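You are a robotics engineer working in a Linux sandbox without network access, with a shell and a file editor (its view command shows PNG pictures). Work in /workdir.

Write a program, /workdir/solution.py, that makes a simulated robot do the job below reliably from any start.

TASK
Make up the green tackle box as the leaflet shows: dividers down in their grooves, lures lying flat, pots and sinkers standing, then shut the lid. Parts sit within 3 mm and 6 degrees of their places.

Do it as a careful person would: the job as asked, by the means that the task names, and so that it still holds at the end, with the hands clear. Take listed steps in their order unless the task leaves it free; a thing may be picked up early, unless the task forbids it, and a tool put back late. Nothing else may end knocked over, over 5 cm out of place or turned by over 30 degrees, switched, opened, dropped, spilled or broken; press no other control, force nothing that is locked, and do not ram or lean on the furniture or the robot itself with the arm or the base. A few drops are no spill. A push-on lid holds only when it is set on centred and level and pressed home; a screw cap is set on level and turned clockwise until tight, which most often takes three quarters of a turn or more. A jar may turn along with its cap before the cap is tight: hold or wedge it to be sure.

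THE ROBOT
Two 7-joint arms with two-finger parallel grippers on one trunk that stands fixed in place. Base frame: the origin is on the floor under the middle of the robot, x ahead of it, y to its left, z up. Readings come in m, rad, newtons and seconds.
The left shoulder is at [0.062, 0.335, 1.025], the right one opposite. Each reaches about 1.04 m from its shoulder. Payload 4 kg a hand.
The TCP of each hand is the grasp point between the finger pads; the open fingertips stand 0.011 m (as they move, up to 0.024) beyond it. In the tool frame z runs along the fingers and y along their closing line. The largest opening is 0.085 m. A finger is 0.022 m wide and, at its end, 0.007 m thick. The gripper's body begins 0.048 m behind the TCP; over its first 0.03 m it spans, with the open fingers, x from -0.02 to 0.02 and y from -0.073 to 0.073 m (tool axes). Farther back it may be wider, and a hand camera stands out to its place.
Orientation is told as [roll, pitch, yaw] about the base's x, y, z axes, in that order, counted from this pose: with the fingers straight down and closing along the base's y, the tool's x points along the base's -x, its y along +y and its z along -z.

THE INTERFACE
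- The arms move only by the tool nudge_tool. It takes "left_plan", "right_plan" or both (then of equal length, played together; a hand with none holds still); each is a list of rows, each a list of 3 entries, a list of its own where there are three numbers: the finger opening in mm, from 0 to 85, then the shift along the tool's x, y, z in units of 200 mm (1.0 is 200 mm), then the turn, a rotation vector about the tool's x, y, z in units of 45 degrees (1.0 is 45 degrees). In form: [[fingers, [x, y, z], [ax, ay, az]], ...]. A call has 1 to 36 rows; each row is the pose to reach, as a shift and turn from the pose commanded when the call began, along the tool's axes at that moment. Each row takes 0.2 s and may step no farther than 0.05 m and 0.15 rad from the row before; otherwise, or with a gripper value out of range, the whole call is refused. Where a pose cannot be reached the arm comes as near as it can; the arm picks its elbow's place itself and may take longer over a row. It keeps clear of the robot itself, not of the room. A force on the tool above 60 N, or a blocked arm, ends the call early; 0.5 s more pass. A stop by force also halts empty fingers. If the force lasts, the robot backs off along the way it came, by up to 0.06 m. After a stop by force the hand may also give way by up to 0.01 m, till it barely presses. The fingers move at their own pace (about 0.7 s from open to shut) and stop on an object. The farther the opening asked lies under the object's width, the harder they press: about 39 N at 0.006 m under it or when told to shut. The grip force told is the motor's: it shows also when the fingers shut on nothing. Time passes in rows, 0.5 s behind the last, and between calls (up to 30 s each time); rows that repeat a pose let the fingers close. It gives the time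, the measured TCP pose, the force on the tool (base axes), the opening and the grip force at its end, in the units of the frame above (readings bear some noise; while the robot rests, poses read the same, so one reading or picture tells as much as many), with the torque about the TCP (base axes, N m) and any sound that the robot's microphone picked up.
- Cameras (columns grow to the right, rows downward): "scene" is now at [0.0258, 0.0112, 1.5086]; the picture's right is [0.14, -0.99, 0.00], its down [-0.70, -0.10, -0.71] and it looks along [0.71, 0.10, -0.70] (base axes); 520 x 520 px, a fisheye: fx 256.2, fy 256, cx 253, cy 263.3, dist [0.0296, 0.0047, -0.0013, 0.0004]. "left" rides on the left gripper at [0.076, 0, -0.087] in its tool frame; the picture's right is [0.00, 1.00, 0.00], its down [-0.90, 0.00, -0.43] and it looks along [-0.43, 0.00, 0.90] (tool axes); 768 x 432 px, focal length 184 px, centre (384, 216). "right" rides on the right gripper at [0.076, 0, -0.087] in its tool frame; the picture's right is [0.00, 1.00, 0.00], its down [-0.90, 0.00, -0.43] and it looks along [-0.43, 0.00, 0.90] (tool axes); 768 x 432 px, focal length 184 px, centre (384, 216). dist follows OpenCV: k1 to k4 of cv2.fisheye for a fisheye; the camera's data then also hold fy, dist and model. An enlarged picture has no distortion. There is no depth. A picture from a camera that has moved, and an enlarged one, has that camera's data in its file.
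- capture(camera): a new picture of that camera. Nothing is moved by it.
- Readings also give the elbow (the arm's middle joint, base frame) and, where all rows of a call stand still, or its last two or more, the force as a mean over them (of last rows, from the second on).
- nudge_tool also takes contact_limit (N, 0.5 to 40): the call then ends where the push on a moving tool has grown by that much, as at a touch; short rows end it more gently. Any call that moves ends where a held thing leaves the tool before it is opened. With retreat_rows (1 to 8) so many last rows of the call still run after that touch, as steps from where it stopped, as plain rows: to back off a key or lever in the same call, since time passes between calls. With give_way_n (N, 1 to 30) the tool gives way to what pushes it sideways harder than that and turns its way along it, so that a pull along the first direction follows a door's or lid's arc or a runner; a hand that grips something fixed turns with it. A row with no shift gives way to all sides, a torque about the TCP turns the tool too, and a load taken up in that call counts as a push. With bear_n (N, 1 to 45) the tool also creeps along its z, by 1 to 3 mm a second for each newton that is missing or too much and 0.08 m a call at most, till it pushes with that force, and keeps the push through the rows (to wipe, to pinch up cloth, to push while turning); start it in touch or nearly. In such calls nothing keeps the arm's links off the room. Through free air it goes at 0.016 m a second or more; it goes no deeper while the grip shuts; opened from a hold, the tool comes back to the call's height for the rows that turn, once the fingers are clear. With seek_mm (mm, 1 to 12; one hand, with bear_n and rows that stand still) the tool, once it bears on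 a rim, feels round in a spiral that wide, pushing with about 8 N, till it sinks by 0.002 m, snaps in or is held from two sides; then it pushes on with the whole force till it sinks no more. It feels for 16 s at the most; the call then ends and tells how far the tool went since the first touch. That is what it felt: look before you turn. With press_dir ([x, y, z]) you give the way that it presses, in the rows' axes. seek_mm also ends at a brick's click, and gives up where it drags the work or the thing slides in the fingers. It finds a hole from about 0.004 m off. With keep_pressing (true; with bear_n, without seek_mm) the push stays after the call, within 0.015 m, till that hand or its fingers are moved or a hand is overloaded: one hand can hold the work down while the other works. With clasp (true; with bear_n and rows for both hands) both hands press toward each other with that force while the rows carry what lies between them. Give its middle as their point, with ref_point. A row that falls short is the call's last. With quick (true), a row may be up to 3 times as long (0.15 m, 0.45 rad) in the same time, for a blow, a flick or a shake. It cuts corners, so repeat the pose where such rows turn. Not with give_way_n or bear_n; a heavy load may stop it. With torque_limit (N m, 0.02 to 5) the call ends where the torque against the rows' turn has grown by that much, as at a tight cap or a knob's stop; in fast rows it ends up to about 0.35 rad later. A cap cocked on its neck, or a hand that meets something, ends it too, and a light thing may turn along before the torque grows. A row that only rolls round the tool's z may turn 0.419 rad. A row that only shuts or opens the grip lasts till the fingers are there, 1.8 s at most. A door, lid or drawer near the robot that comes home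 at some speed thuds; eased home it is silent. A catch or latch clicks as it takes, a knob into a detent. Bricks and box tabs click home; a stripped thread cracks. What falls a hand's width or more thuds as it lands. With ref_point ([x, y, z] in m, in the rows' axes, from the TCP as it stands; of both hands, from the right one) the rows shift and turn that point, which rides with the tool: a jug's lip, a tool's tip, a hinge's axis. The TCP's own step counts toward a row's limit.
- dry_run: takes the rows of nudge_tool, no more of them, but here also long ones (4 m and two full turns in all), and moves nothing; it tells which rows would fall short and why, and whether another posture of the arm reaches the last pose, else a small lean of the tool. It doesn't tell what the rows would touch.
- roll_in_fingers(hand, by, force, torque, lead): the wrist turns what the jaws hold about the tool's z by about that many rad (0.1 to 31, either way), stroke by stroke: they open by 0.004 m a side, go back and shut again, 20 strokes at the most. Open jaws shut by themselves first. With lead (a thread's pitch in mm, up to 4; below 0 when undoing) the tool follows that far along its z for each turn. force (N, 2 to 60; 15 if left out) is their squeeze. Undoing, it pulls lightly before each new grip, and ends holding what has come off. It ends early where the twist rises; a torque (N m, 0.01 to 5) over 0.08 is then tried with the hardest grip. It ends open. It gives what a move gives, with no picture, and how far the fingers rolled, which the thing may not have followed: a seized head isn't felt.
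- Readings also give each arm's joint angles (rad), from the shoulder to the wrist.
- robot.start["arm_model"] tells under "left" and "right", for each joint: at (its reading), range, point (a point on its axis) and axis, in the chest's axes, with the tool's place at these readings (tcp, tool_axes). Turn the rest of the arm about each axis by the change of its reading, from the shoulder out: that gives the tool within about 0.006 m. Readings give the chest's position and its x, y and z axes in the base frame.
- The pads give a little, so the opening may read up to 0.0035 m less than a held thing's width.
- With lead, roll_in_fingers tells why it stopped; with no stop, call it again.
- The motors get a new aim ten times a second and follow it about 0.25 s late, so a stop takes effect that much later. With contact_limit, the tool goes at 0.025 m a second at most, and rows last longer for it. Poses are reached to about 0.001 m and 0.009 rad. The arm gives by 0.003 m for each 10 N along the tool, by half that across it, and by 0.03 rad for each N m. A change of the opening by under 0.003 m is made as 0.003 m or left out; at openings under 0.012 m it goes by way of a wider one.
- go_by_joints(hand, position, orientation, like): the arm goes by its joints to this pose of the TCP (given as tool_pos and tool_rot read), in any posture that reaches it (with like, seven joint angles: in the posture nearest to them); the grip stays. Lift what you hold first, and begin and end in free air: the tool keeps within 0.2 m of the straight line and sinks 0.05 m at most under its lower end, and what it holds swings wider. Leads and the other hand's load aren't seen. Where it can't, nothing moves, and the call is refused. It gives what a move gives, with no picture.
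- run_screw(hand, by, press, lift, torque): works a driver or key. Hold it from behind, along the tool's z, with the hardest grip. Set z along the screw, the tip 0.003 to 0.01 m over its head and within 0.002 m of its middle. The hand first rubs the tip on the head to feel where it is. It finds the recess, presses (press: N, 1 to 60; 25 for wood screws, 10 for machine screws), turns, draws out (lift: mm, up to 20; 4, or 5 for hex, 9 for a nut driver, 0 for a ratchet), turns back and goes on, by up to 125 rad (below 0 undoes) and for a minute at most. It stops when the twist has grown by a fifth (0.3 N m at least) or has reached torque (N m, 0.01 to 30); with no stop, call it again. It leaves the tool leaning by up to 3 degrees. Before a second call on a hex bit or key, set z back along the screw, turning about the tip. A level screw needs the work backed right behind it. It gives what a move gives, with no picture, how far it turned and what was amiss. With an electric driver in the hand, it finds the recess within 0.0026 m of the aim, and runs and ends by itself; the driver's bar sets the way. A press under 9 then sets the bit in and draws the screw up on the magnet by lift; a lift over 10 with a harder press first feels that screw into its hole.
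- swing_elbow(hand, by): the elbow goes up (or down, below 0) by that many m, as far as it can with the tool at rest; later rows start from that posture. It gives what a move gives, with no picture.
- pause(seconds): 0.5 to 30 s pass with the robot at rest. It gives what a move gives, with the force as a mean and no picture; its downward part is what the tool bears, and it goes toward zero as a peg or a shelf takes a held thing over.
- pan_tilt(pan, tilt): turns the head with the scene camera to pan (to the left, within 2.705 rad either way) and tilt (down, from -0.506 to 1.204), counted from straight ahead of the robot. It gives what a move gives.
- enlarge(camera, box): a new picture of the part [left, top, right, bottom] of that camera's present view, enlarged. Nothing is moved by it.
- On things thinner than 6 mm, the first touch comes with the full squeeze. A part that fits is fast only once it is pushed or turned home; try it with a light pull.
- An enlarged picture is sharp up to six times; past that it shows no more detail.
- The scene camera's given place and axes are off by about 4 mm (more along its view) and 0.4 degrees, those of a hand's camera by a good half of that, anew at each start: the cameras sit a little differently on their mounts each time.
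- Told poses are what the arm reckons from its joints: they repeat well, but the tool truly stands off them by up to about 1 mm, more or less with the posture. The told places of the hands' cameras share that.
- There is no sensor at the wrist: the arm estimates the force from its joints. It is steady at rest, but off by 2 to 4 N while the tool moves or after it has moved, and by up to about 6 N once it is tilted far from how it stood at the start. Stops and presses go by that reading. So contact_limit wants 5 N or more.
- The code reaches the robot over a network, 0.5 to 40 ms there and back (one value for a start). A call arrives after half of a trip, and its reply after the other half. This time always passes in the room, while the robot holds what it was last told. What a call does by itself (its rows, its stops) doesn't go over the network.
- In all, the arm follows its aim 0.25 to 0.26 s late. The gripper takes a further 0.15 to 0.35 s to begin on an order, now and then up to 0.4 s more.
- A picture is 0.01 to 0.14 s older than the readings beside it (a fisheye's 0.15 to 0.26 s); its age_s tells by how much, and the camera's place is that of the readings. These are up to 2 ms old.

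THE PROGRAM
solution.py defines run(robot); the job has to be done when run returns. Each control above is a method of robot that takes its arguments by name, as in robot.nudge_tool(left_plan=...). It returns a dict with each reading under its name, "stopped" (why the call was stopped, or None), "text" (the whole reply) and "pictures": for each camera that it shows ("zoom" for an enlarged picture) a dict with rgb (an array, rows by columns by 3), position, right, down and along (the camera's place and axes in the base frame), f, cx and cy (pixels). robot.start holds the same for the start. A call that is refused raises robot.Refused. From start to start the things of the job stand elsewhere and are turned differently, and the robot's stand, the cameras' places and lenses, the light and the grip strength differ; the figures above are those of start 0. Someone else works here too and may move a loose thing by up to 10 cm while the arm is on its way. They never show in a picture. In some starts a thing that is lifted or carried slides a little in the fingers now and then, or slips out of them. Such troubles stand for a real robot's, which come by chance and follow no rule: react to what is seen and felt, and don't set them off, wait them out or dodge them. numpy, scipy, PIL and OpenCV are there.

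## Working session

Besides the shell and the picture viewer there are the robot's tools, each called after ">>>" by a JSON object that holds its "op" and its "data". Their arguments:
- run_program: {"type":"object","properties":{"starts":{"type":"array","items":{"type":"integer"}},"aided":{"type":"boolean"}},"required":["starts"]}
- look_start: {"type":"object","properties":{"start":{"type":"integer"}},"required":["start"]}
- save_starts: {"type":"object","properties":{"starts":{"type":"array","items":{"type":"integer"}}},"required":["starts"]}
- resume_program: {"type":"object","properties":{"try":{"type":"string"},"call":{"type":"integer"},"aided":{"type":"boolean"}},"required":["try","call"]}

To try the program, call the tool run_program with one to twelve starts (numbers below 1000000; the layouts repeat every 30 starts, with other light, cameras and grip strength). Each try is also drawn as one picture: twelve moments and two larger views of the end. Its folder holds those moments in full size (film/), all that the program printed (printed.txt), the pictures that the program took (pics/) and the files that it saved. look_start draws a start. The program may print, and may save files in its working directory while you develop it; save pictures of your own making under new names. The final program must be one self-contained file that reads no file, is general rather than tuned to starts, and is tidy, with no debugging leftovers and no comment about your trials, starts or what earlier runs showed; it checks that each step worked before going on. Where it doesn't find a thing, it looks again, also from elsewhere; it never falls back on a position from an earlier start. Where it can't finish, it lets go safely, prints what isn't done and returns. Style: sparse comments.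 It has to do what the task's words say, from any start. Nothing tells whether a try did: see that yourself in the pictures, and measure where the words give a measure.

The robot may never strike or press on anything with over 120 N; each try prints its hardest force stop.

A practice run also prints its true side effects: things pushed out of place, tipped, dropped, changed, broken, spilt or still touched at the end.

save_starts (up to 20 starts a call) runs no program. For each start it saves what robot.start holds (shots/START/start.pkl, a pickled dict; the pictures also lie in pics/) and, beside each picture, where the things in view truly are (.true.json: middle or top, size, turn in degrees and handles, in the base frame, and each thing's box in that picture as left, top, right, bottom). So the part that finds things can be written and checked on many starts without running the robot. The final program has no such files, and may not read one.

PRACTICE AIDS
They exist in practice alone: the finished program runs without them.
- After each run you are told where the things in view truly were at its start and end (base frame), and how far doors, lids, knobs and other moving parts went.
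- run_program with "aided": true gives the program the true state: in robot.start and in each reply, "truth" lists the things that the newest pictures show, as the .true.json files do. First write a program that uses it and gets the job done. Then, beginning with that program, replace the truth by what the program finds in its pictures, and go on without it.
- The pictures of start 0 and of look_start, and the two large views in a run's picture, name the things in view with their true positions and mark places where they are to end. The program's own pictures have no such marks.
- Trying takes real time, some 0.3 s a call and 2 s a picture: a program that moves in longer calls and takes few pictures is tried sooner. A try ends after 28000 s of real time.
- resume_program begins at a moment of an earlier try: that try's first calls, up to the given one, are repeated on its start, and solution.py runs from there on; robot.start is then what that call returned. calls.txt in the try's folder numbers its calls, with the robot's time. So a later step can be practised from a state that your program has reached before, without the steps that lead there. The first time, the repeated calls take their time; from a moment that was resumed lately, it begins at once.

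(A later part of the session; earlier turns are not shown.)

```bash
cd /workdir; cat src/e_plan.py
```

```text
# ---------------------------------------------------------------- planning

SINKER_DROP, LID_OPENING = 6.3 * MM, 24


class World:
    """What stands where. Packed parts are kept by their place in the leaflet, in the box's frame."""

    def __init__(self):
        self.front = self.wall = self.box = self.lid = self.rack = None
        self.cards, self.loose, self.packed = [], [], {}

    def floors(self):
        table = block((self.front / MM, self.back() / MM), (-1200, self.wall / MM), (TABLE / MM - 40, TABLE / MM))
        return np.vstack([table, placed(self.box, BOX_BODY[0])])

    def back(self):
        return max([self.front + 0.63] + [card[0, 3] + 0.17 for card in self.cards])

    def room(self):
        wall, back = self.wall / MM, self.back() / MM
        return np.vstack([block((-500, 1500), (wall, wall + 300), (0, 2500), 8),
                          block((back, back + 300), (-1500, 1500), (0, 2500), 12),
                          block((-150, 147), (-600, 600), (0, 900), 8), block((-60, 70), (-60, 60), (0, 1600), 20)]
                         + [placed(card, CARD_BODY) for card in self.cards])

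    def part(self, slot):
        return Thing(LEAFLET[slot][0], self.box @ self.packed[slot], sure=True)

    def things(self, without=None):
        return [thing for thing in self.loose + [self.part(slot) for slot in self.packed]
                if without is None or thing.kind is not without.kind or apart(thing.T, without.T)[0] > MM]

    def rack_body(self):
        return RACK_BODY[:0] if self.rack is None else placed(self.rack, RACK_BODY)

    def parts(self, without=None):
        return np.vstack([placed(self.box, BOX_BODY[1:]), self.rack_body()]
                         + [placed(thing.T, thing.kind.body) for thing in self.things(without)])

    def obstacles(self, without=None):
        return np.vstack([self.room(), self.parts(without), placed(lid_pose(self.box, self.lid), LID_BODY)])

    def blocks(self):
        return np.vstack([self.floors(), self.obstacles()])

    def screens(self, without=None):
        """The blocks that can't be seen through."""
        return np.vstack([self.parts(without), placed(lid_pose(self.box, self.lid), LID_OPAQUE)])

    def off_box(self, place):
        """How far outside the box's outline a place lies."""
        return (np.abs(apply(inverse(self.box), place))[:2] - [0.123, 0.0605]).max()

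    def over_rack(self, place):
        return self.rack is not None and (np.abs(apply(inverse(self.rack), place)[:2]) < [0.1, 0.02]).all()

    def racked(self, thing):
        return thing.kind is DIVIDER and thing.upright and self.over_rack(thing.place)

    def floor_under(self, place):
        return self.seat(0)[2, 3] if self.off_box(place) < 0 else TABLE + 6 * MM * self.over_rack(place)

    def move_rack(self, T):
        """Where the rack isn't known any more, nor are the dividers in it."""
        for thing in list(filter(self.racked, self.loose)):
            if T is None:
                self.loose.remove(thing)
            else:
                thing.T = T @ inverse(self.rack) @ thing.T
        self.rack = T

    def move_box(self, T):
        for thing in self.loose:
            if self.off_box(thing.place) < 0:
                thing.T = T @ inverse(self.box) @ thing.T
        self.box = T

    def seat(self, slot):
        _, row, number = LEAFLET[slot]
        return self.box @ pose(np.array([groove(number), row * ROW, FLOOR]) * MM)

    def missing(self):
        return Counter(kind for kind, _, _ in LEAFLET) - Counter(thing.kind for thing in self.things())

    def due(self):
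        return [slot for slot in range(len(LEAFLET)) if slot not in self.packed]

    def strays(self):
        return [thing for thing in self.loose if self.off_box(thing.place) < 3 * MM]

    def seated(self, thing, within, askew):
        """The free slot in whose seat a thing sits, or None."""
        for slot in self.due():
            local = inverse(self.seat(slot)) @ thing.T
            if LEAFLET[slot][0] is thing.kind and np.linalg.norm(local[:3, 3]) < within and thing.upright:
                if thing.kind.round or abs(local[1, 0]) < askew:
                    return slot

    def to_open(self, thing):
        """The way from a thing in the box to the middle line of its row, clear of what stands across that."""
        x, y, _ = apply(inverse(self.box), thing.place)
        spot, along = apply(self.box, [x, np.sign(y) * ROW * MM, 12 * MM]), self.box[:3, 0]
        ahead, back = 0.1 * depths(spot, 0.1 * np.array([along, -along]), self.parts(thing))
        wanted = min(0.048, (ahead + back) / 2)
        return (spot - thing.place) * [1, 1, 0] + along * (max(0, wanted - back) - max(0, wanted - ahead))

    def unpack(self, slot):
        self.loose.append(self.part(slot))
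        del self.packed[slot]
        return self.loose[-1]

    def releases(self, slot):
        """The poses in which a part may be let go at its seat."""
        kind = LEAFLET[slot][0]
        return spun(shifted(self.seat(slot), Z * SINKER_DROP * (kind is SINKER)), 5 if kind.form == "pot" else 180)


class Hold:
    """A way to hold a part: a point of it lies at pad (across, up from the tip); all in mm."""

    def __init__(self, point, rot, width, pad=(0, 0), price=0.0):
        self.width, self.price = width, price
        self.tool = pose((np.array(point) - rot @ [pad[0], 0, tip_depth(width) - pad[1]]) * MM, rot)


def pitched(pitch, heading=0, roll=0):
    return turn(Z * heading * DEG) @ turn(X * roll * DEG) @ turn(Y * pitch * DEG) @ DOWN


PITCHES = (0, 12, -12, 25, -25, 40, -40)


def packing_holds(kind):
    """The holds that leave the fingers room at the part's seat."""
    def corner(pitch):
        return -11 * np.clip(pitch / 45, -1, 1), 0

    if kind is DIVIDER:
        return [Hold((0, 0, 29.5), pitched(pitch, 90), 2.5, (0, bite - abs(pitch) / 15), price)
                for pitch in PITCHES for bite, price in ((13, 0), (6, 3))]
    if kind is SINKER:
        return [Hold((0, 0, 13.5), pitched(45), 14, corner(45))]
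    if kind.round:
        return [Hold((0, 0, z - abs(pitch) / 30), pitched(pitch), 28, corner(pitch), price)
                for pitch in PITCHES for z, price in ((19, 0), (22.5, 4))]
    return [Hold((12 * (kind is not CRANK), 0, 4.5), pitched(pitch, heading), kind.width, corner(pitch))
            for pitch in PITCHES for heading in (0, 180)]


def all_holds(kind):
    """Every sound pinch on a part, from all sides and with any part of the pads."""
    across, ends, faces = np.eye(3), turn(X * 90 * DEG), turn(Z * 90 * DEG)
    if kind is DIVIDER:
        pinches = [((0, y, z), faces, 2.5, abs(y) / 30) for y in (0, -18, 18) for z in (8, 21.5)]
        pinches += [((0, 0, z), across, 55, 0.5) for z in (5.5, 14.75, 24)]
        pinches += [((0, y, 14.75), ends, 29.5, 0.5 + abs(y) / 30) for y in (0, -15, 15)]
    elif kind is SINKER:
        pinches = [((0, 0, 7), across, 16, 0), ((0, 0, 13), across, 14.5, 1), ((0, 0, 11), ends, 22, 2)]
    elif kind.round:
        pinches = [((0, 0, z), across, 27.5, price) for z, price in ((13, 0), (22, 0.3), (24, 2), (4, 1.5))]
        pinches += [((x, 0, 13), ends, 26, 0.5 - x / 5) for x in (0, -9)]
    else:
        pinches = [((x, 0, kind.height / 2 / MM), turn(Z * yaw * DEG) @ turn(X * roll * DEG), kind.width,
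                    abs(yaw) / 12 + abs(roll) / 10 + abs(x - 10) / 10)
                   for x in (10, 0) for yaw in (0, 25, -25) for roll in (0, 15, -15)]
    pads = [((0, 9), 0), ((0, 5), 0.2), ((0, 2), 0.8), ((7, 4), 0.6), ((-7, 4), 0.6), ((9.5, 1.5), 1.5), ((-9.5, 1.5), 1.5)]
    return [Hold(point, frame @ turn(Y * angle * DEG) @ DOWN @ turn(Z * flip), width, pad, price + extra)
            for point, frame, width, price in pinches for angle in range(0, 360, 15) for flip in (0, np.pi)
            for pad, extra in pads[:2 if width < 3 else None]]


def fingertips(point, headings):
    """Shut fingers, set down on a point."""
    return [Hold(point, pitched(pitch, heading), 0, (-11 * np.sign(pitch), 0)) for pitch in PITCHES for heading in headings]


def wall_holds():
    return [Hold((groove(number), -57.5, RIM), pitched(pitch, heading), 7, (0, 7))
            for number in (1.5, 3.5, 4.5, 6.5, 8.5) for pitch in (0, 25, -25) for heading in (0, 180)]


def lid_path(box, opened, along, flip, pitch, lean):
    """Tool poses that straddle the lid's edge: the far finger tips it over, the near one lets it down."""
    path = []
    for angle in [*np.linspace(opened / DEG + 4, 84, 9), *np.linspace(68, 15 - 0.36 * lean, 13)]:
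        leaning = turn(X * np.interp(angle, [20, 70], [lean, 0]) * DEG)
        rot = leaning @ turn(Y * pitch * DEG) @ turn(Z * flip * DEG) @ DOWN
        edge = apply(lid_pose(pose(), angle * DEG), np.array([along, 1 - LID_LENGTH, 1]) * MM)
        aside = leaning @ Y * (-10.5 if angle > 75 else 10.5)
        path.append(pose(edge + (aside - rot[:, 2] * (tip_depth(LID_OPENING) - np.interp(angle, [10, 60], [7, 12]))) * MM, rot))
    return box @ np.array(path)


# How a hand meets a part at pose T: with that opening, from the posture q, which lies at lift above it.
Stance = namedtuple("Stance", "price hand hold T opening lift q")
Move = namedtuple("Move", "price thing pick put")


def cheapest(options):
    return min(filter(None, options), key=lambda option: option.price, default=None)


def lean_price(tools):
    lean = np.arccos(np.clip(-tools[..., 2, 2], -1, 1)) / DEG
    return np.where(lean < 62, (lean / 42) ** 2, np.inf)


class Planner:
    SWIVELS = np.array([0, 0.35, -0.35, 0.7, -0.7, 1.1, -1.1])

    def __init__(self, rig, world):
        self.rig, self.world = rig, world

    def other_arm(self, hand, parked=False):
        other = HANDS[hand == "left"]
        T, links = self.rig.chains[other].links(PARKED if parked else self.rig.joints(other))
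        return np.vstack([links[0], placed(T[0], block((-70, 70), (-70, 70), (-240, 25), 25))])

    def postures(self, hand, paths, fixed):
        """For each path of tool poses, the price and the first posture of the arm's best way along it."""
        chain, count = self.rig.chains[hand], len(self.SWIVELS)
        swivel, q, first = np.tile(self.SWIVELS, len(paths)), None, None
        price, fixed = 0.4 * np.abs(swivel), np.vstack([fixed, self.world.floors(), self.other_arm(hand, parked=True)])
        for T in np.repeat(paths, count, axis=0).transpose(1, 0, 2, 3):
            before = q
            q, sound = chain.solve(T, swivel, q)
            first = q if first is None else first
            gap = clearance(chain.links(q)[1], fixed)
            sound &= (gap > 0) & (np.abs(q[:, 6]) < 2.85) & (np.abs(q[:, 5]) > 0.25) & (q[:, 3] > 0.3)
            if before is not None:
                sound &= np.abs(q - before).max(1) < 1
            strain = 6 * np.maximum(0, 0.75 - q[:, 3]) + 2 * np.maximum(0, 0.6 - np.abs(q[:, 5])) + 0.05 * q[:, 6] ** 2
            price += np.where(sound, strain + 60 * (0.03 - gap), np.inf) / paths.shape[1]
        best = price.reshape(-1, count).argmin(1) + count * np.arange(len(paths))
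        return price[best], first[best]

    def stances(self, hold, poses, margins, fixed, body=None, slanted=False):
        """Each hand's best stance at one of the poses, the fingers open by one of the margins (mm)."""
        poses = poses[np.isfinite(lean_price(poses @ hold.tool))]
        shut = placed(poses @ hold.tool, gripper(hold.width))
        room = clearance(shut, self.world.floors()) if len(poses) else np.zeros(0)
        if (room > -MM).any():
            poses, room = (a[(room > -MM) & (clearance(shut, fixed) > 0.2 * MM)] for a in (poses, room))
        if not (room > -MM).any():
            return {}
        tools = poses @ hold.tool
        lifts, price = np.tile(0.07 * Z, (len(poses), 1)), lean_price(tools) + np.maximum(0, 1 - room / MM)
        if slanted:
            lifts, price = np.vstack([lifts, -0.11 * tools[:, :3, 2]]), np.append(price, price + 1)
            poses, tools = np.tile(poses, (2, 1, 1)), np.tile(tools, (2, 1, 1))
        paths = np.repeat(tools[:, None], 6, axis=1)
        paths[..., :3, 3] += lifts[:, None] * np.array([1, 0.7, 0.45, 0.25, 0.1, 0])[:, None]
        gaps = np.array([clearance(placed(paths, gripper(min(85, hold.width + margin))).reshape(len(paths), -1, 16), fixed)
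                         for margin in margins])
        tight = np.where(gaps > 0.2 * MM, 3 / (1 + np.abs(gaps) / MM) - 20 * gaps + 0.7 * np.arange(len(margins))[:, None], np.inf)
        price += tight.min(0)
        if body is not None:
            load = placed(paths[:, :3] @ inverse(hold.tool), body).reshape(len(paths), -1, 16)
            price[clearance(load, fixed) < -1.5 * MM] = np.inf
        free, found = np.flatnonzero(np.isfinite(price)), {}
        for hand in HANDS if len(free) else ():
            strain, q = self.postures(hand, paths[free][:, [0, -1]], fixed)
            best = (strain + price[free]).argmin()
            k = free[best]
            if np.isfinite(strain[best]):
                found[hand] = Stance(strain[best] + price[k], hand, hold, poses[k],
                                     min(85, hold.width + margins[tight[:, k].argmin()]), lifts[k], q[best])
        return found

    def puts(self, kind, hold, targets, fixed):
        boxed = self.world.off_box(targets[0, :3, 3]) < 0
        margin = {"divider": 6.5, "sinker": 4}.get(kind.form, 2) if boxed else 9
        return self.stances(hold, targets, (margin,), fixed, kind.body)

    def move(self, thing, choices, holds):
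        """The cheapest stances in which one hand takes a thing and puts it down, or None.

        Each choice is a stack of poses to put it in; a later one counts only if the earlier ones fail.
        """
        kind, fixed, picks = thing.kind, self.world.obstacles(thing), {}
        poses = spun(thing.T, 15 if kind.round else 180 if kind is DIVIDER else 360)
        first = np.array([hold.price + lean_price(poses @ hold.tool).min() for hold in holds])
        for targets in choices:
            bounds = first + [lean_price(targets @ hold.tool).min() for hold in holds]
            best, least = None, np.inf
            for k in np.argsort(bounds, kind="stable"):
                if bounds[k] >= least - (1.5 if len(holds) > 100 else 0):
                    break
                if k not in picks:
                    picks[k] = self.stances(holds[k], poses, (17, 9, 4), fixed, kind.body, slanted=True)
                puts = self.puts(kind, holds[k], targets, fixed) if picks[k] else {}
                for hand in (hand for hand in puts if hand in picks[k]):
                    price = holds[k].price + picks[k][hand].price + puts[hand].price
                    if price < least:
                        best, least = Move(price, thing, picks[k][hand], puts[hand]), price
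            if best:
                return best

    def fits(self, thing, stance):
        """Whether the fingers still have room where the thing has turned out to be."""
        path = np.array([shifted(thing.T @ stance.hold.tool, share * stance.lift) for share in (0, 0.15, 0.35)])
        return clearance(placed(path, gripper(stance.opening)), self.world.obstacles(thing)).min() > 0

    def pack(self, thing, slot):
        return self.move(thing, [self.world.releases(slot)], packing_holds(thing.kind)) if thing.upright else None

    def relay(self, thing):
        """A move that stands a thing in the open, or at least lays it there; or None."""
        return self.move(thing, self.rests(thing), packing_holds(thing.kind) + all_holds(thing.kind))

    def reaches(self, slot):
        kind, fixed = LEAFLET[slot][0], self.world.obstacles()
        return any(self.puts(kind, hold, self.world.releases(slot), fixed) for hold in packing_holds(kind))

    def rests(self, thing):
        """Stacks of poses at clear places of the table, the handiest first: standing, then lying."""
        spots = grid(np.arange(self.world.front + 0.09, 0.66, 0.03), np.arange(-0.4, 0.37, 0.04), [TABLE + 0.02])
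        gap = clearance(rods(spots, spots + 0.15 * Z, 0)[:, None], self.world.obstacles(thing), 0.11)
        price = np.linalg.norm(spots[:, :2] - [0.47, 0], axis=1) - 5 * gap + 0.5 * np.linalg.norm(spots - thing.place, axis=1)
        kind, kept = thing.kind, []
        for k in np.argsort(price):
            if gap[k] > 0.045 and all(np.linalg.norm(spots[k] - spot) > 0.1 for spot in kept):
                kept.append(spots[k])
        ways = [pose()] + [kind.flip] * (not kind.round)
        return [np.vstack([spun(flat_pose(*spot[:2]), 30) @ rest @ way for way in ways])
                for rest in (pose(), kind.fallen) if rest is not None for spot in kept[:4]]

    def touch(self, T, holds, margin, without=None):
        """The best stance at something that isn't to be lifted, or None."""
        fixed = self.world.obstacles(without)
        return cheapest(stance._replace(price=stance.price + hold.price) for hold in holds
                        for stance in self.stances(hold, T[None], (margin,), fixed).values())

    def stroke(self, thing, by):
        """A stance of the shut fingertips on top of a thing and their way, which draws or rolls it along; or None."""
        points = apply(thing.T, skin(thing.kind)[0])
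        top = np.append(thing.place[:2], points[np.linalg.norm((points - thing.place)[:, :2], axis=1) < 9 * MM, 2].max())
        axis = thing.T[:3, 2 if thing.kind.round else 0]
        rolls = unit(np.cross(axis, Z)) * (thing.kind is not DIVIDER and abs(axis[2]) < 0.7)
        way = by + rolls * (np.clip(2 * by @ rolls, -0.018, 0.018) - by @ rolls)
        way *= min(1, 0.028 / np.linalg.norm(way))
        ahead = unit(by) @ self.world.box[:3, :3]
        holds = [Hold(point, pitched(pitch, heading), 0, (-11 * np.sign(pitch), 0), point @ ahead / 16 + abs(pitch) / 12 + offset)
                 for heading in range(0, 360, 90) for pitch in (0, 20, -20) for x, y in grid((0, 4, -4, 8, -8), (0, 4, -4))
                 for point, offset in [(turn(Z * heading * DEG) @ (x, y, 0), np.hypot(x, y) / 8)] if not (pitch and x)]
        T, fixed = pose(top, self.world.box[:3, :3]), self.world.obstacles(thing)
        for share in (1, 0.6, 0.3):
            tools = np.array([shifted(T @ hold.tool, share * way - MM * Z) for hold in holds])
            free = clearance(placed(tools, gripper(0)), fixed) > 0.2 * MM
            stance = self.touch(T, itertools.compress(holds, free), 0, thing)
            if stance:
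                return stance, share * way

    def box_places(self, toward):
        """Free places to draw the box to: the near ones first, and of those the most in the given direction."""
        world = self.world
        others = np.vstack([world.room(), world.rack_body()] + [
            placed(thing.T, thing.kind.body) for thing in world.loose if world.off_box(thing.place) > 0])
        body = np.vstack([BOX_OUTSIDE, placed(lid_pose(pose(), world.lid), LID_BODY)])
        now = clearance(placed(world.box[None], body), others)[0]
        for distance in (0.044, 0.075):
            for way in sorted(spun(pose(), 30)[:, :3, 0], key=lambda way: -way @ toward):
                path = np.array([shifted(world.box, way * distance * share) for share in (0.3, 0.65, 1)])
                on_table = apply(path[-1], corners((-123, 123), (-61, 61), 0))[:, 0].min() > world.front
                if way @ toward > 0 and on_table and clearance(placed(path, body), others).min() > min(now, 4 * MM):
                    yield path[-1]

    def lid_way(self):
        """The hand, its first posture and the style of the best way to shut the lid; or None."""
        world, found = self.world, []
        styles = list(itertools.product((-60, 60), (0, 180), (0, 20, -20), (25, 0)))
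        paths = np.array([lid_path(world.box, world.lid, *style)[[0, 0, 8, 14, 21]] for style in styles])
        paths[:, 0, 2, 3] += 0.05
        price = np.array([(pitch / 20) ** 2 + (lean == 0) for _, _, pitch, lean in styles])
        price[clearance(placed(paths, gripper(LID_OPENING)).reshape(len(paths), -1, 16), world.room()) < 0] = np.inf
        for hand in HANDS:
            strain, q = self.postures(hand, paths, world.room())
            found += zip(strain + price, [hand] * len(q), q, styles)
        least, *way = min(found, key=lambda f: f[0])
        return way if np.isfinite(least) else None

    def lookout(self, place, distance):
        """A hand, and postures in which its camera sees a place from all round, if there are any."""
        fixed, found = self.world.blocks(), []
        lid = placed(lid_pose(self.world.box, self.world.lid), LID_BODY)
        ways = [pitched(0)] + [pitched(lean, heading) for lean in (17, 34, 50) for heading in range(0, 360, 30)]
        tools = np.array([spun(pose(place - rot[:, 2] * (distance + more), rot), 30) for more in (0, 0.04, 0.09) for rot in ways])
        blind = [np.mean([hidden(eye, place[None], lid) for eye in (ring @ self.rig.mounts["left"])[::2, :3, 3]]) for ring in tools]
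        gap = clearance(placed(tools, gripper(85)).reshape(len(tools), -1, 16), fixed)
        price = 3 * lean_price(tools[:, 0]) + 6 * np.array(blind) + 25 * np.linalg.norm(tools[:, 0, :3, 3] - place, axis=1)
        free = np.flatnonzero(gap > 0.012)
        for hand, roll in itertools.product(HANDS, (0, 6)) if len(free) else ():
            strain, q = self.postures(hand, tools[free][:, [roll]], fixed)
            best = (strain + price[free]).argmin()
            found.append((strain[best] + price[free[best]], hand, q[best]))
        price, hand, q = min(found, key=lambda f: f[0], default=(np.inf, None, None))
        return (hand, [np.append(q[:6], roll) for roll in (-2.3, -0.77, 0.77, 2.3)]) if np.isfinite(price) else (None, [])

    def route(self, hand, goal, load):
        """Postures that lead to the goal without touching anything; load is in the tool's frame."""
        chain, start = self.rig.chains[hand], self.rig.joints(hand)
        fixed = np.vstack([self.world.blocks(), self.other_arm(hand)])
        body = np.vstack([gripper(self.rig.width(hand)), *load])

        def gap(a, b):
            T, links = chain.links(np.linspace(a, b, 2 + int(np.abs(a - b)[:6].max() / 0.03 + abs(a - b)[6] / 0.15)))
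            return clearance(np.concatenate([links, placed(T, body)], 1), fixed).min()

        def detours(q):
            T = chain.forward(q)[0][0]
            backed, sound = chain.solve(shifted(T, -0.09 * T[:3, 2])[None], q[2], q[None])
            return [q, *backed[sound], *(q + np.outer([0.15, 0.35], [0, -1, 0, 0, 0, 0, 0])),
                    np.concatenate([q[:1] - 0.5 * q[2], PARKED[1:6], q[6:]])]

        def length(path):
            return sum(np.abs(b - a).max() + 0.5 for a, b in itertools.pairwise(path) if a is not b)

        paths = sorted(([start, a, b, goal] for a in detours(start) for b in detours(goal)), key=length)
        ends, best = (gap(start, start), gap(goal, goal)), (-np.inf, None)
        for path in paths:
            needed = np.minimum([ends[0], min(ends) if path[1] is start or path[2] is goal else 1, ends[1]], 0.025) - 3 * MM
            spare = min(gap(a, b) - least for (a, b), least in zip(itertools.pairwise(path), needed))
            best = max(best, (spare, path), key=lambda f: f[0])
            if spare >= 0:
                break
        if best[0] < -0.015:
            raise Trouble("no free way for the arm")
        return [b for a, b in itertools.pairwise(best[1]) if a is not b]
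```

```bash
cd /workdir; cat src/a_base.py src/b_arm.py src/bb_things.py
```

```text
"""Makes up the green tackle box as its leaflet shows and shuts the lid."""
import functools
import itertools
from collections import Counter, namedtuple

import cv2
import numpy as np
from scipy import ndimage
from scipy.spatial import ConvexHull
from scipy.spatial.transform import Rotation

MM = 1e-3
DEG = np.pi / 180
HANDS = ("left", "right")
X, Y, Z = np.eye(3)
DOWN = np.diag([-1.0, 1.0, -1.0])
TABLE = 0.74


# ---------------------------------------------------------------- geometry

def turn(vector):
    return Rotation.from_rotvec(vector).as_matrix()


def pose(place=(0, 0, 0), rot=np.eye(3)):
    T = np.eye(4)
    T[:3, :3], T[:3, 3] = rot, place
    return T


def inverse(T):
    return pose(-T[:3, :3].T @ T[:3, 3], T[:3, :3].T)


def apply(T, points):
    return np.asarray(points) @ T[:3, :3].T + T[:3, 3]


def shifted(T, by):
    return pose(T[:3, 3] + by, T[:3, :3])


def flat_pose(x, y, yaw=0.0, z=TABLE):
    return pose((x, y, z), turn(Z * yaw))


def spun(T, step):
    """T turned about its own z in steps of so many degrees."""
    return T @ np.array([pose(rot=turn(Z * a * DEG)) for a in np.arange(0, 360, step)])


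def yaw_of(T):
    return np.arctan2(T[1, 0], T[0, 0])


def apart(A, B):
    """Distance and angle between two poses."""
    return (np.linalg.norm(A[:3, 3] - B[:3, 3]),
            Rotation.from_matrix(A[:3, :3].T @ B[:3, :3]).magnitude())


def unit(v):
    return v / (np.linalg.norm(v, axis=-1, keepdims=True) + 1e-12)


def grid(*axes):
    return np.stack(np.meshgrid(*axes, indexing="ij"), -1).reshape(-1, len(axes))


# A block is a row of 16 numbers: centre, half sizes, axes, and the room to keep round it.

def block(x, y, z, room=0.0):
    """A block from its extents in mm."""
    spans = np.sort(np.array([x, y, z], float), axis=1) * MM
    return np.concatenate([spans.mean(1), np.diff(spans)[:, 0] / 2, np.eye(3).ravel(), [room * MM]])


def placed(T, blocks):
    """The blocks at one pose, or at each of a stack of poses."""
    blocks = np.asarray(blocks).reshape(-1, 16)
    R, t = T[..., None, :3, :3], T[..., None, :3, 3]
    out = np.broadcast_to(blocks, T.shape[:-2] + blocks.shape).copy()
    out[..., :3] = (R @ blocks[:, :3, None])[..., 0] + t
    out[..., 6:15] = (R @ blocks[:, 6:15].reshape(-1, 3, 3)).reshape(out.shape[:-1] + (9,))
    return out


def ends(b):
    """The corners of a block, its room included."""
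    return b[:3] + (grid(*[(-1, 1)] * 3) * (b[3:6] + b[15])) @ b[6:15].reshape(3, 3).T


def rods(a, b, radius):
    along = unit(b - a)
    side = unit(np.cross(along, Y + 1e-3 * X))
    axes = np.stack([side, np.cross(along, side), along], -1).reshape(a.shape[:-1] + (9,))
    half = np.linalg.norm(b - a, axis=-1, keepdims=True) / 2 * Z
    return np.concatenate([(a + b) / 2, half, axes, np.full(a.shape[:-1] + (1,), radius)], -1)


def offsets(points, blocks):
    """How far each point lies outside each block, along each of that block's axes."""
    R = blocks[:, 6:15].reshape(-1, 3, 3)
    local = (points @ R.transpose(1, 0, 2).reshape(3, -1)).reshape(points.shape[:-1] + (len(R), 3))
    return np.abs(local - np.einsum("ni,nij->nj", blocks[:, :3], R)) - blocks[:, 3:6]


def outside(points, blocks):
    x, y, z = np.moveaxis(offsets(points, blocks), -1, 0)
    return np.maximum(np.maximum(x, y), z)


def clearance(moving, fixed, enough=0.03):
    """Least gap to the fixed blocks for each set in moving (sets, blocks, 16), by separating axes."""
    gaps = np.full(len(moving), enough)
    a = moving.reshape(-1, 16)
    Rf = fixed[:, 6:15].reshape(-1, 3, 3)
    bound = (np.linalg.norm(a[:, 3:6], axis=1) + a[:, 15])[:, None] + fixed[:, 15] + enough
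    i, j = np.nonzero((np.maximum(offsets(a[:, :3], fixed), 0) ** 2).sum(2) < bound ** 2)
    Ra = a[i, 6:15].reshape(-1, 3, 3).transpose(0, 2, 1)
    R, t = Ra @ Rf[j], (Ra @ (fixed[j, :3] - a[i, :3])[..., None])[..., 0]
    S, ha, hb = np.abs(R), a[i, 3:6], fixed[j, 3:6]
    on_a = np.abs(t) - ha - np.einsum("nij,nj->ni", S, hb)
    on_b = np.abs(np.einsum("ni,nij->nj", t, R)) - hb - np.einsum("ni,nij->nj", ha, S)
    p, q = [1, 2, 0], [2, 0, 1]
    crossed = (np.abs(t[:, q, None] * R[:, p] - t[:, p, None] * R[:, q])
               - ha[:, p, None] * S[:, q] - ha[:, q, None] * S[:, p]
               - hb[:, None, p] * S[:, :, q] - hb[:, None, q] * S[:, :, p])
    sine = np.sqrt(np.maximum(1 - R ** 2, 1e-6))
    crossed = np.where(sine > 0.05, crossed / sine, -1).reshape(-1, 9)
    gap = np.hstack([on_a, on_b, crossed]).max(1) - a[i, 15] - fixed[j, 15]
    np.minimum.at(gaps, i // moving.shape[1], gap)
    return gaps


def depths(eye, rays, blocks):
    """Where each ray first meets a block, in lengths of that ray."""
    R = blocks[:, 6:15].reshape(-1, 3, 3)
    start = np.einsum("ni,nij->nj", eye - blocks[:, :3], R)
    step = np.einsum("pi,nij->pnj", rays, R) + 1e-12
    half = blocks[:, 3:6] + blocks[:, 15:]
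    a, b = (-half - start) / step, (half - start) / step
    enter, leave = np.minimum(a, b).max(2), np.maximum(a, b).min(2)
    return np.where((enter < leave) & (enter > 0.01), enter, np.inf).min(1, initial=np.inf)


def hidden(eye, points, blocks):
    return depths(eye, points - eye, blocks) < 1 - 1.5 * MM / np.linalg.norm(points - eye, axis=1)


# ---------------------------------------------------------------- the arms

PARKED = np.array([0.0, 0.0, 0.0, 1.45, 0.0, 1.6, 0.0])


def tip_depth(opening):
    """How far the fingertips stand beyond the TCP; both in mm."""
    return float(np.interp(opening, [0, 10, 30, 50, 70, 85], [24.4, 24.3, 23.4, 20.9, 16.3, 10.7]))


def gripper(opening):
    w, tip = opening / 2, tip_depth(opening)
    out, back = (np.interp(opening, [0, 10, 30, 50, 85], at) for at in ([56, 58, 60.5, 63, 63], [64, 67, 72, 77, 88]))
    parts = []
    for s in (-1, 1):
        outer, inner = rods(np.array([[0, s * (w + 24.5), tip - 50], [0, s * (w + 7), tip - 44]]) * MM,
                            np.array([[0, s * out, -back], [0, s * 13.2, -78]]) * MM, 6.2 * MM)
        outer[3], inner[3] = 7.5 * MM, 13.5 * MM
        parts += [block((-11, 11), (s * w, s * (w + 6.5)), (tip - 37.5, tip)),
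                  block((-7.5, 7.5), (s * w, s * (w + 13)), (tip - 48, tip - 6)),
                  block((-7.5, 7.5), (s * w, s * (w + 21)), (tip - 50, tip - 34)), outer, inner]
    return np.array(parts + [
        block((-8, 8), (-out, out), (-90, -back), 6.5),
        block((-38, 38), (-42, 42), (-240, -85), 2),
        block((-20, 20), (-42, 42), (-85, -68), 2),
        block((-54, -30), (-30, 30), (-121, -78), 3),
        block((63, 97), (-16, 16), (-116, -79), 3),
        block((0, 75), (-46, 46), (-176, -123), 3)])


class Chain:
    """Kinematics of one arm, for many postures at once."""

    def __init__(self, start, hand):
        model = start["arm_model"][hand]
        axes, chest = np.array(start["chest axes"]), np.array(start["chest position"])
        self.zero, self.limits = np.array(model["at"]), np.array(model["range"])
        self.points = np.array(model["point"]) @ axes + chest
        self.axes = unit(np.array(model["axis"]) @ axes)
        self.tool = pose(np.array(model["tcp"]) @ axes + chest, (np.array(model["tool_axes"]) @ axes).T)
        self.skews = [np.cross(np.eye(3), axis) for axis in self.axes]

    def forward(self, q):
        """Tool poses, joint points and joint axes."""
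        q = np.atleast_2d(q) - self.zero
        R, t = np.tile(np.eye(3), (len(q), 1, 1)), np.zeros((len(q), 3))
        points, axes = [], []
        for K, point, axis, angle in zip(self.skews, self.points, self.axes, q.T[..., None, None]):
            points.append(R @ point + t)
            axes.append(R @ axis)
            R = R @ (np.eye(3) + np.sin(angle) * K + (1 - np.cos(angle)) * (K @ K))
            t = points[-1] - R @ point
        T = np.tile(np.eye(4), (len(q), 1, 1))
        T[:, :3, :3], T[:, :3, 3] = R, t
        return T @ self.tool, np.stack(points, 1), np.stack(axes, 1)

    def solve(self, T, swivel, guess=None):
        """Postures for the poses T with the third joint at swivel, and whether each is sound."""
        place, pointing = T[:, :3, 3], T[:, :3, 2]
        if guess is None:
            q = np.tile([0, 0.7, 0, 1.4, 0, 1.1, 0.0], (len(T), 1))
            wrist = place - 0.31 * pointing - self.points[1]
            q[:, 0] = self.axes[0, 2] * np.arctan2(wrist[:, 1], wrist[:, 0]) + 0.5 * swivel
        else:
            q = guess.copy()
        q[:, 2] = swivel
        free = [0, 1, 3, 4, 5]
        for _ in range(14 if guess is None else 6):
            now, points, axes = self.forward(q)
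            z = now[:, None, :3, 2]
            miss = np.hstack([place - now[:, :3, 3], 0.3 * np.cross(z[:, 0], pointing)])
            J = np.concatenate([np.cross(axes, now[:, None, :3, 3] - points),
                                0.3 * (axes - z * (axes * z).sum(2, keepdims=True))], 2)[:, free]
            step = np.linalg.solve(J @ J.transpose(0, 2, 1) + 1e-4 * np.eye(5), J @ miss[..., None])[..., 0]
            q[:, free] += step * np.minimum(1, 0.5 / (np.abs(step).max(1, keepdims=True) + 1e-9))
            q[:, 3] = np.maximum(q[:, 3], 0.15)
        have, want = now[:, :3, 0], T[:, :3, 0]
        q[:, 6] += np.arctan2((np.cross(have, want) * axes[:, 6]).sum(1), (have * want).sum(1))
        q[:, 6] = (q[:, 6] + np.pi) % (2 * np.pi) - np.pi
        inside = ((q > self.limits[:, 0] + 0.08) & (q < self.limits[:, 1] - 0.08)).all(1)
        return q, inside & (np.linalg.norm(miss, axis=1) < 1.5 * MM)

    def links(self, q):
        T, points, _ = self.forward(q)
        flange = T[:, :3, 3] - 0.2 * T[:, :3, 2]
        line = np.stack([points[:, 1], points[:, 3], points[:, 5], flange], 1)
        return T, rods(line[:, :-1], line[:, 1:], 0.052)


# ---------------------------------------------------------------- the things (sizes in mm)

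# A shape is a list of convex pieces: points, and the mix of colours that drops across their outline.
ANY, BRIGHT, GREEN = np.zeros(3), np.ones(3) / 3, np.array([-0.5, 1.0, 0.0])
FLOOR, RIM, ROW, PITCH = 4.0, 34.0, 29.5, 24.0
HINGE = np.array([0, 62.5, 34.5]) * MM
LID_LENGTH = 123.0


def corners(x, y, z):
    return grid(np.atleast_1d(x), np.atleast_1d(y), np.atleast_1d(z)) * MM


def lathe(profile):
    angle = np.arange(36) * 10 * DEG
    return np.vstack([np.stack([r * np.cos(angle), r * np.sin(angle), z + 0 * angle], 1) for r, z in profile]) * MM


def groove(number):
    return -120 + PITCH * number


WALLS = [((-123, 123), (-60.5, -57.5)), ((-123, 123), (57.5, 60.5)), ((-120, 120), (-1.5, 1.5)),
         ((-123, -120), (-57.5, 57.5)), ((120, 123), (-57.5, 57.5)), ((22.5, 25.5), (1.5, 57.5))]
BOX_SHAPE = [(corners(x, y, RIM), GREEN) for x, y in WALLS]
BOX_BODY = np.array([block((-123, 123), (-60, 60), (0, FLOOR))] + [block(x, y, (0, RIM)) for x, y in WALLS]
                    + [block((groove(k) - 3.45, groove(k) + 3.45), y, (0, RIM))
                       for k in range(1, 10) for y in ((-57.5, -54.5), (-4.5, 4.5), (54.5, 57.5))])
BOX_OUTSIDE = block((-123, 123), (-61, 64), (0, RIM))
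LID_FRAME = [((-123, -119), (-LID_LENGTH, -2)), ((119, 123), (-LID_LENGTH, -2)), ((-123, 123), (-LID_LENGTH, -119))]
LID_SHAPE = ([(corners(x, y, (-0.5, 2.5)), np.array([-1.0, 1.0, 0.0])) for x, y in LID_FRAME]
             + [(corners((-22, 22), (-132, -120), (-8, 3)), np.array([1.0, 0.0, -1.0]))])
LID_OPAQUE = np.array([block(x, y, (-0.5, 2.5)) for x, y in LID_FRAME] + [block((-22, 22), (-133, -118), (-9, 4))])
LID_BODY = np.array([block((-123, 123), (-LID_LENGTH, 0), (-0.5, 3), 1), block((-22, 22), (-133, -118), (-9, 4), 2)])
RACK_SLOTS = [pose((0.034 * (k - 2.5), 0, 6 * MM)) for k in range(6)]
RACK_SHAPE = [(corners((-98, 98), (-22, 22), (0, 16)), np.array([1.0, 0.0, -1.0]))]
RACK_BODY = np.array([block((-98, 98), (-22, 22), (0, 6))]
                     + [block(np.clip([x - 12, x + 12], -98, 98), (-22, 22), (0, 16)) for x in range(-102, 103, 34)])
CARD_SIZE, CARD_LEAN = (420, 300), pose(rot=turn(Y * 29 * DEG))
CARD_SHAPE = [(apply(CARD_LEAN, corners(0, (-210, 210), (0, 300))), BRIGHT)]
CARD_BODY = np.vstack([placed(CARD_LEAN, block((0, 10), (-210, 210), (0, 300), 8)),
                       block((140, 200), (-210, 210), (0, 262), 8), block((70, 140), (-210, 210), (0, 125), 8)])


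class Kind:
    """One sort of part. It stands on its origin; a lure's head is at +x, a divider is thin along x."""

    def __init__(self, name, form, shape, body, width, hue=None):
        self.name, self.form, self.shape, self.width, self.hue = name, form, shape, width, hue
        self.body = np.array(body)
        self.cloud = np.vstack([cloud for cloud, _ in shape])
        self.middle = (self.cloud.min(0) + self.cloud.max(0)) / 2
        self.height = self.cloud[:, 2].max()
        self.round = form in ("pot", "sinker")
        fall, axis = {"divider": (90, 1.25), "pot": (90, 14), "sinker": (101, 7.3), "lure": (0, 0)}[form]
        tipped = turn(Y * fall * DEG)
        self.fallen = pose(Z * axis * MM - tipped @ self.middle, tipped) if fall else None
        self.flip = pose(self.middle) @ pose(rot=turn(X * np.pi)) @ pose(-self.middle)
        self.rests = [(pose(), 0)] + [(self.fallen, 0.02)] * bool(fall) + [(self.flip, 0.05)] * (form == "pot")


def lure(name, length, width, height, cue, hue):
    rings = lathe([(0.1, -0.5), (0.6, -0.27), (0.92, -0.04), (1, 0.17), (0.88, 0.34), (0.56, 0.46), (0.14, 0.5)])
    cloud = rings[:, [2, 0, 1]] * [length + 1.5, width / 2, height / 2] + Z * (height / 2 - 0.2) * MM
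    body = [block((-length / 2, 0), (-0.42 * width, 0.42 * width), (1, height - 1)),
            block((0, length / 2), (-width / 2, width / 2), (0.5, height))]
    return Kind(name, "lure", [(cloud, np.array(cue))], body, width, hue)


def pot(name, cue, hue):
    shape = [(lathe([(14, 19), (14, 25), (13.3, 26)]), np.array(cue)), (lathe([(12.6, 0), (13, 1), (13.2, 19), (14, 25)]), ANY)]
    return Kind(name, "pot", shape, [block((-12, 12), (-12, 12), (0.5, 26))], 28, hue)


DIVIDER = Kind("divider", "divider",
               [(corners((-1.25, 1.25), (-27.5, 27.5), 29.5), BRIGHT),
                (corners((-1.25, 1.25), (-27.5, 27.5), (0, 29.5)), ANY)]
               + [(corners((-1.25, 1.25), y, z), ANY) for y in (-27.5, 27.5) for z in (0, 29.5)],
               [block((-1.25, 1.25), (-27.5, 27.5), (0.5, 29.5))], 2.5, (25, 65))
SINKER = Kind("sinker", "sinker",
              [(lathe([(8, 0), (8, 7), (7.6, 11), (6.6, 16), (5.4, 19.5), (4.1, 22)]), ANY), (lathe([(4.1, 22)]), BRIGHT)],
              [block((-7, 7), (-7, 7), (0.5, 22))], 14)
POPPER = lure("white popper", 78, 22, 17, (1, 0, 0), None)
CRANK = lure("orange crank", 54, 24, 17, (0.8, 0, -0.5), (12, 64))
MINNOW = lure("green minnow", 78, 20, 16, (0, 0.8, -0.5), (58, 120))
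RED = pot("red bead pot", (1, -1, 0), (-20, 14))
YELLOW = pot("yellow shot pot", (0.5, 0.5, -1), (42, 68))
BLUE = pot("blue swivel pot", (-1, 0, 1), (195, 240))
KINDS = (DIVIDER, POPPER, CRANK, MINNOW, RED, YELLOW, BLUE, SINKER)

# The leaflet: kind, row (+1 at the hinge) and the groove number at the part's middle.
LEAFLET = [(DIVIDER, 1, 4), (DIVIDER, 1, 8), (DIVIDER, 1, 9), (DIVIDER, -1, 1), (DIVIDER, -1, 3), (DIVIDER, -1, 6),
           (CRANK, -1, 4.5), (POPPER, -1, 8), (MINNOW, 1, 2),
           (YELLOW, 1, 5), (BLUE, 1, 7), (RED, -1, 2), (SINKER, 1, 8.5), (SINKER, 1, 9.53), (SINKER, -1, 0.47)]
STAGES = (range(6), range(6, 9), range(9, 15))


class Thing:
    """A part and its pose; it is sure once a hand's camera has seen it there."""

    def __init__(self, kind, T, quality=0.0, sure=False):
        self.kind, self.T, self.quality, self.sure = kind, T, quality, sure
        self.rolled = False

    @property
    def place(self):
        return apply(self.T, self.kind.middle)

    @property
    def tilt(self):
        return np.arccos(np.clip(self.T[2, 2], -1, 1))

    @property
    def upright(self):
        return self.tilt < 2 * DEG

    def around(self, margin):
        """The corners of a box that holds it with a margin."""
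        return apply(self.T, grid(*zip(self.kind.cloud.min(0) - margin, self.kind.cloud.max(0) + margin)))


def lid_pose(box, angle):
    return box @ pose(HINGE, turn(-X * angle))
```

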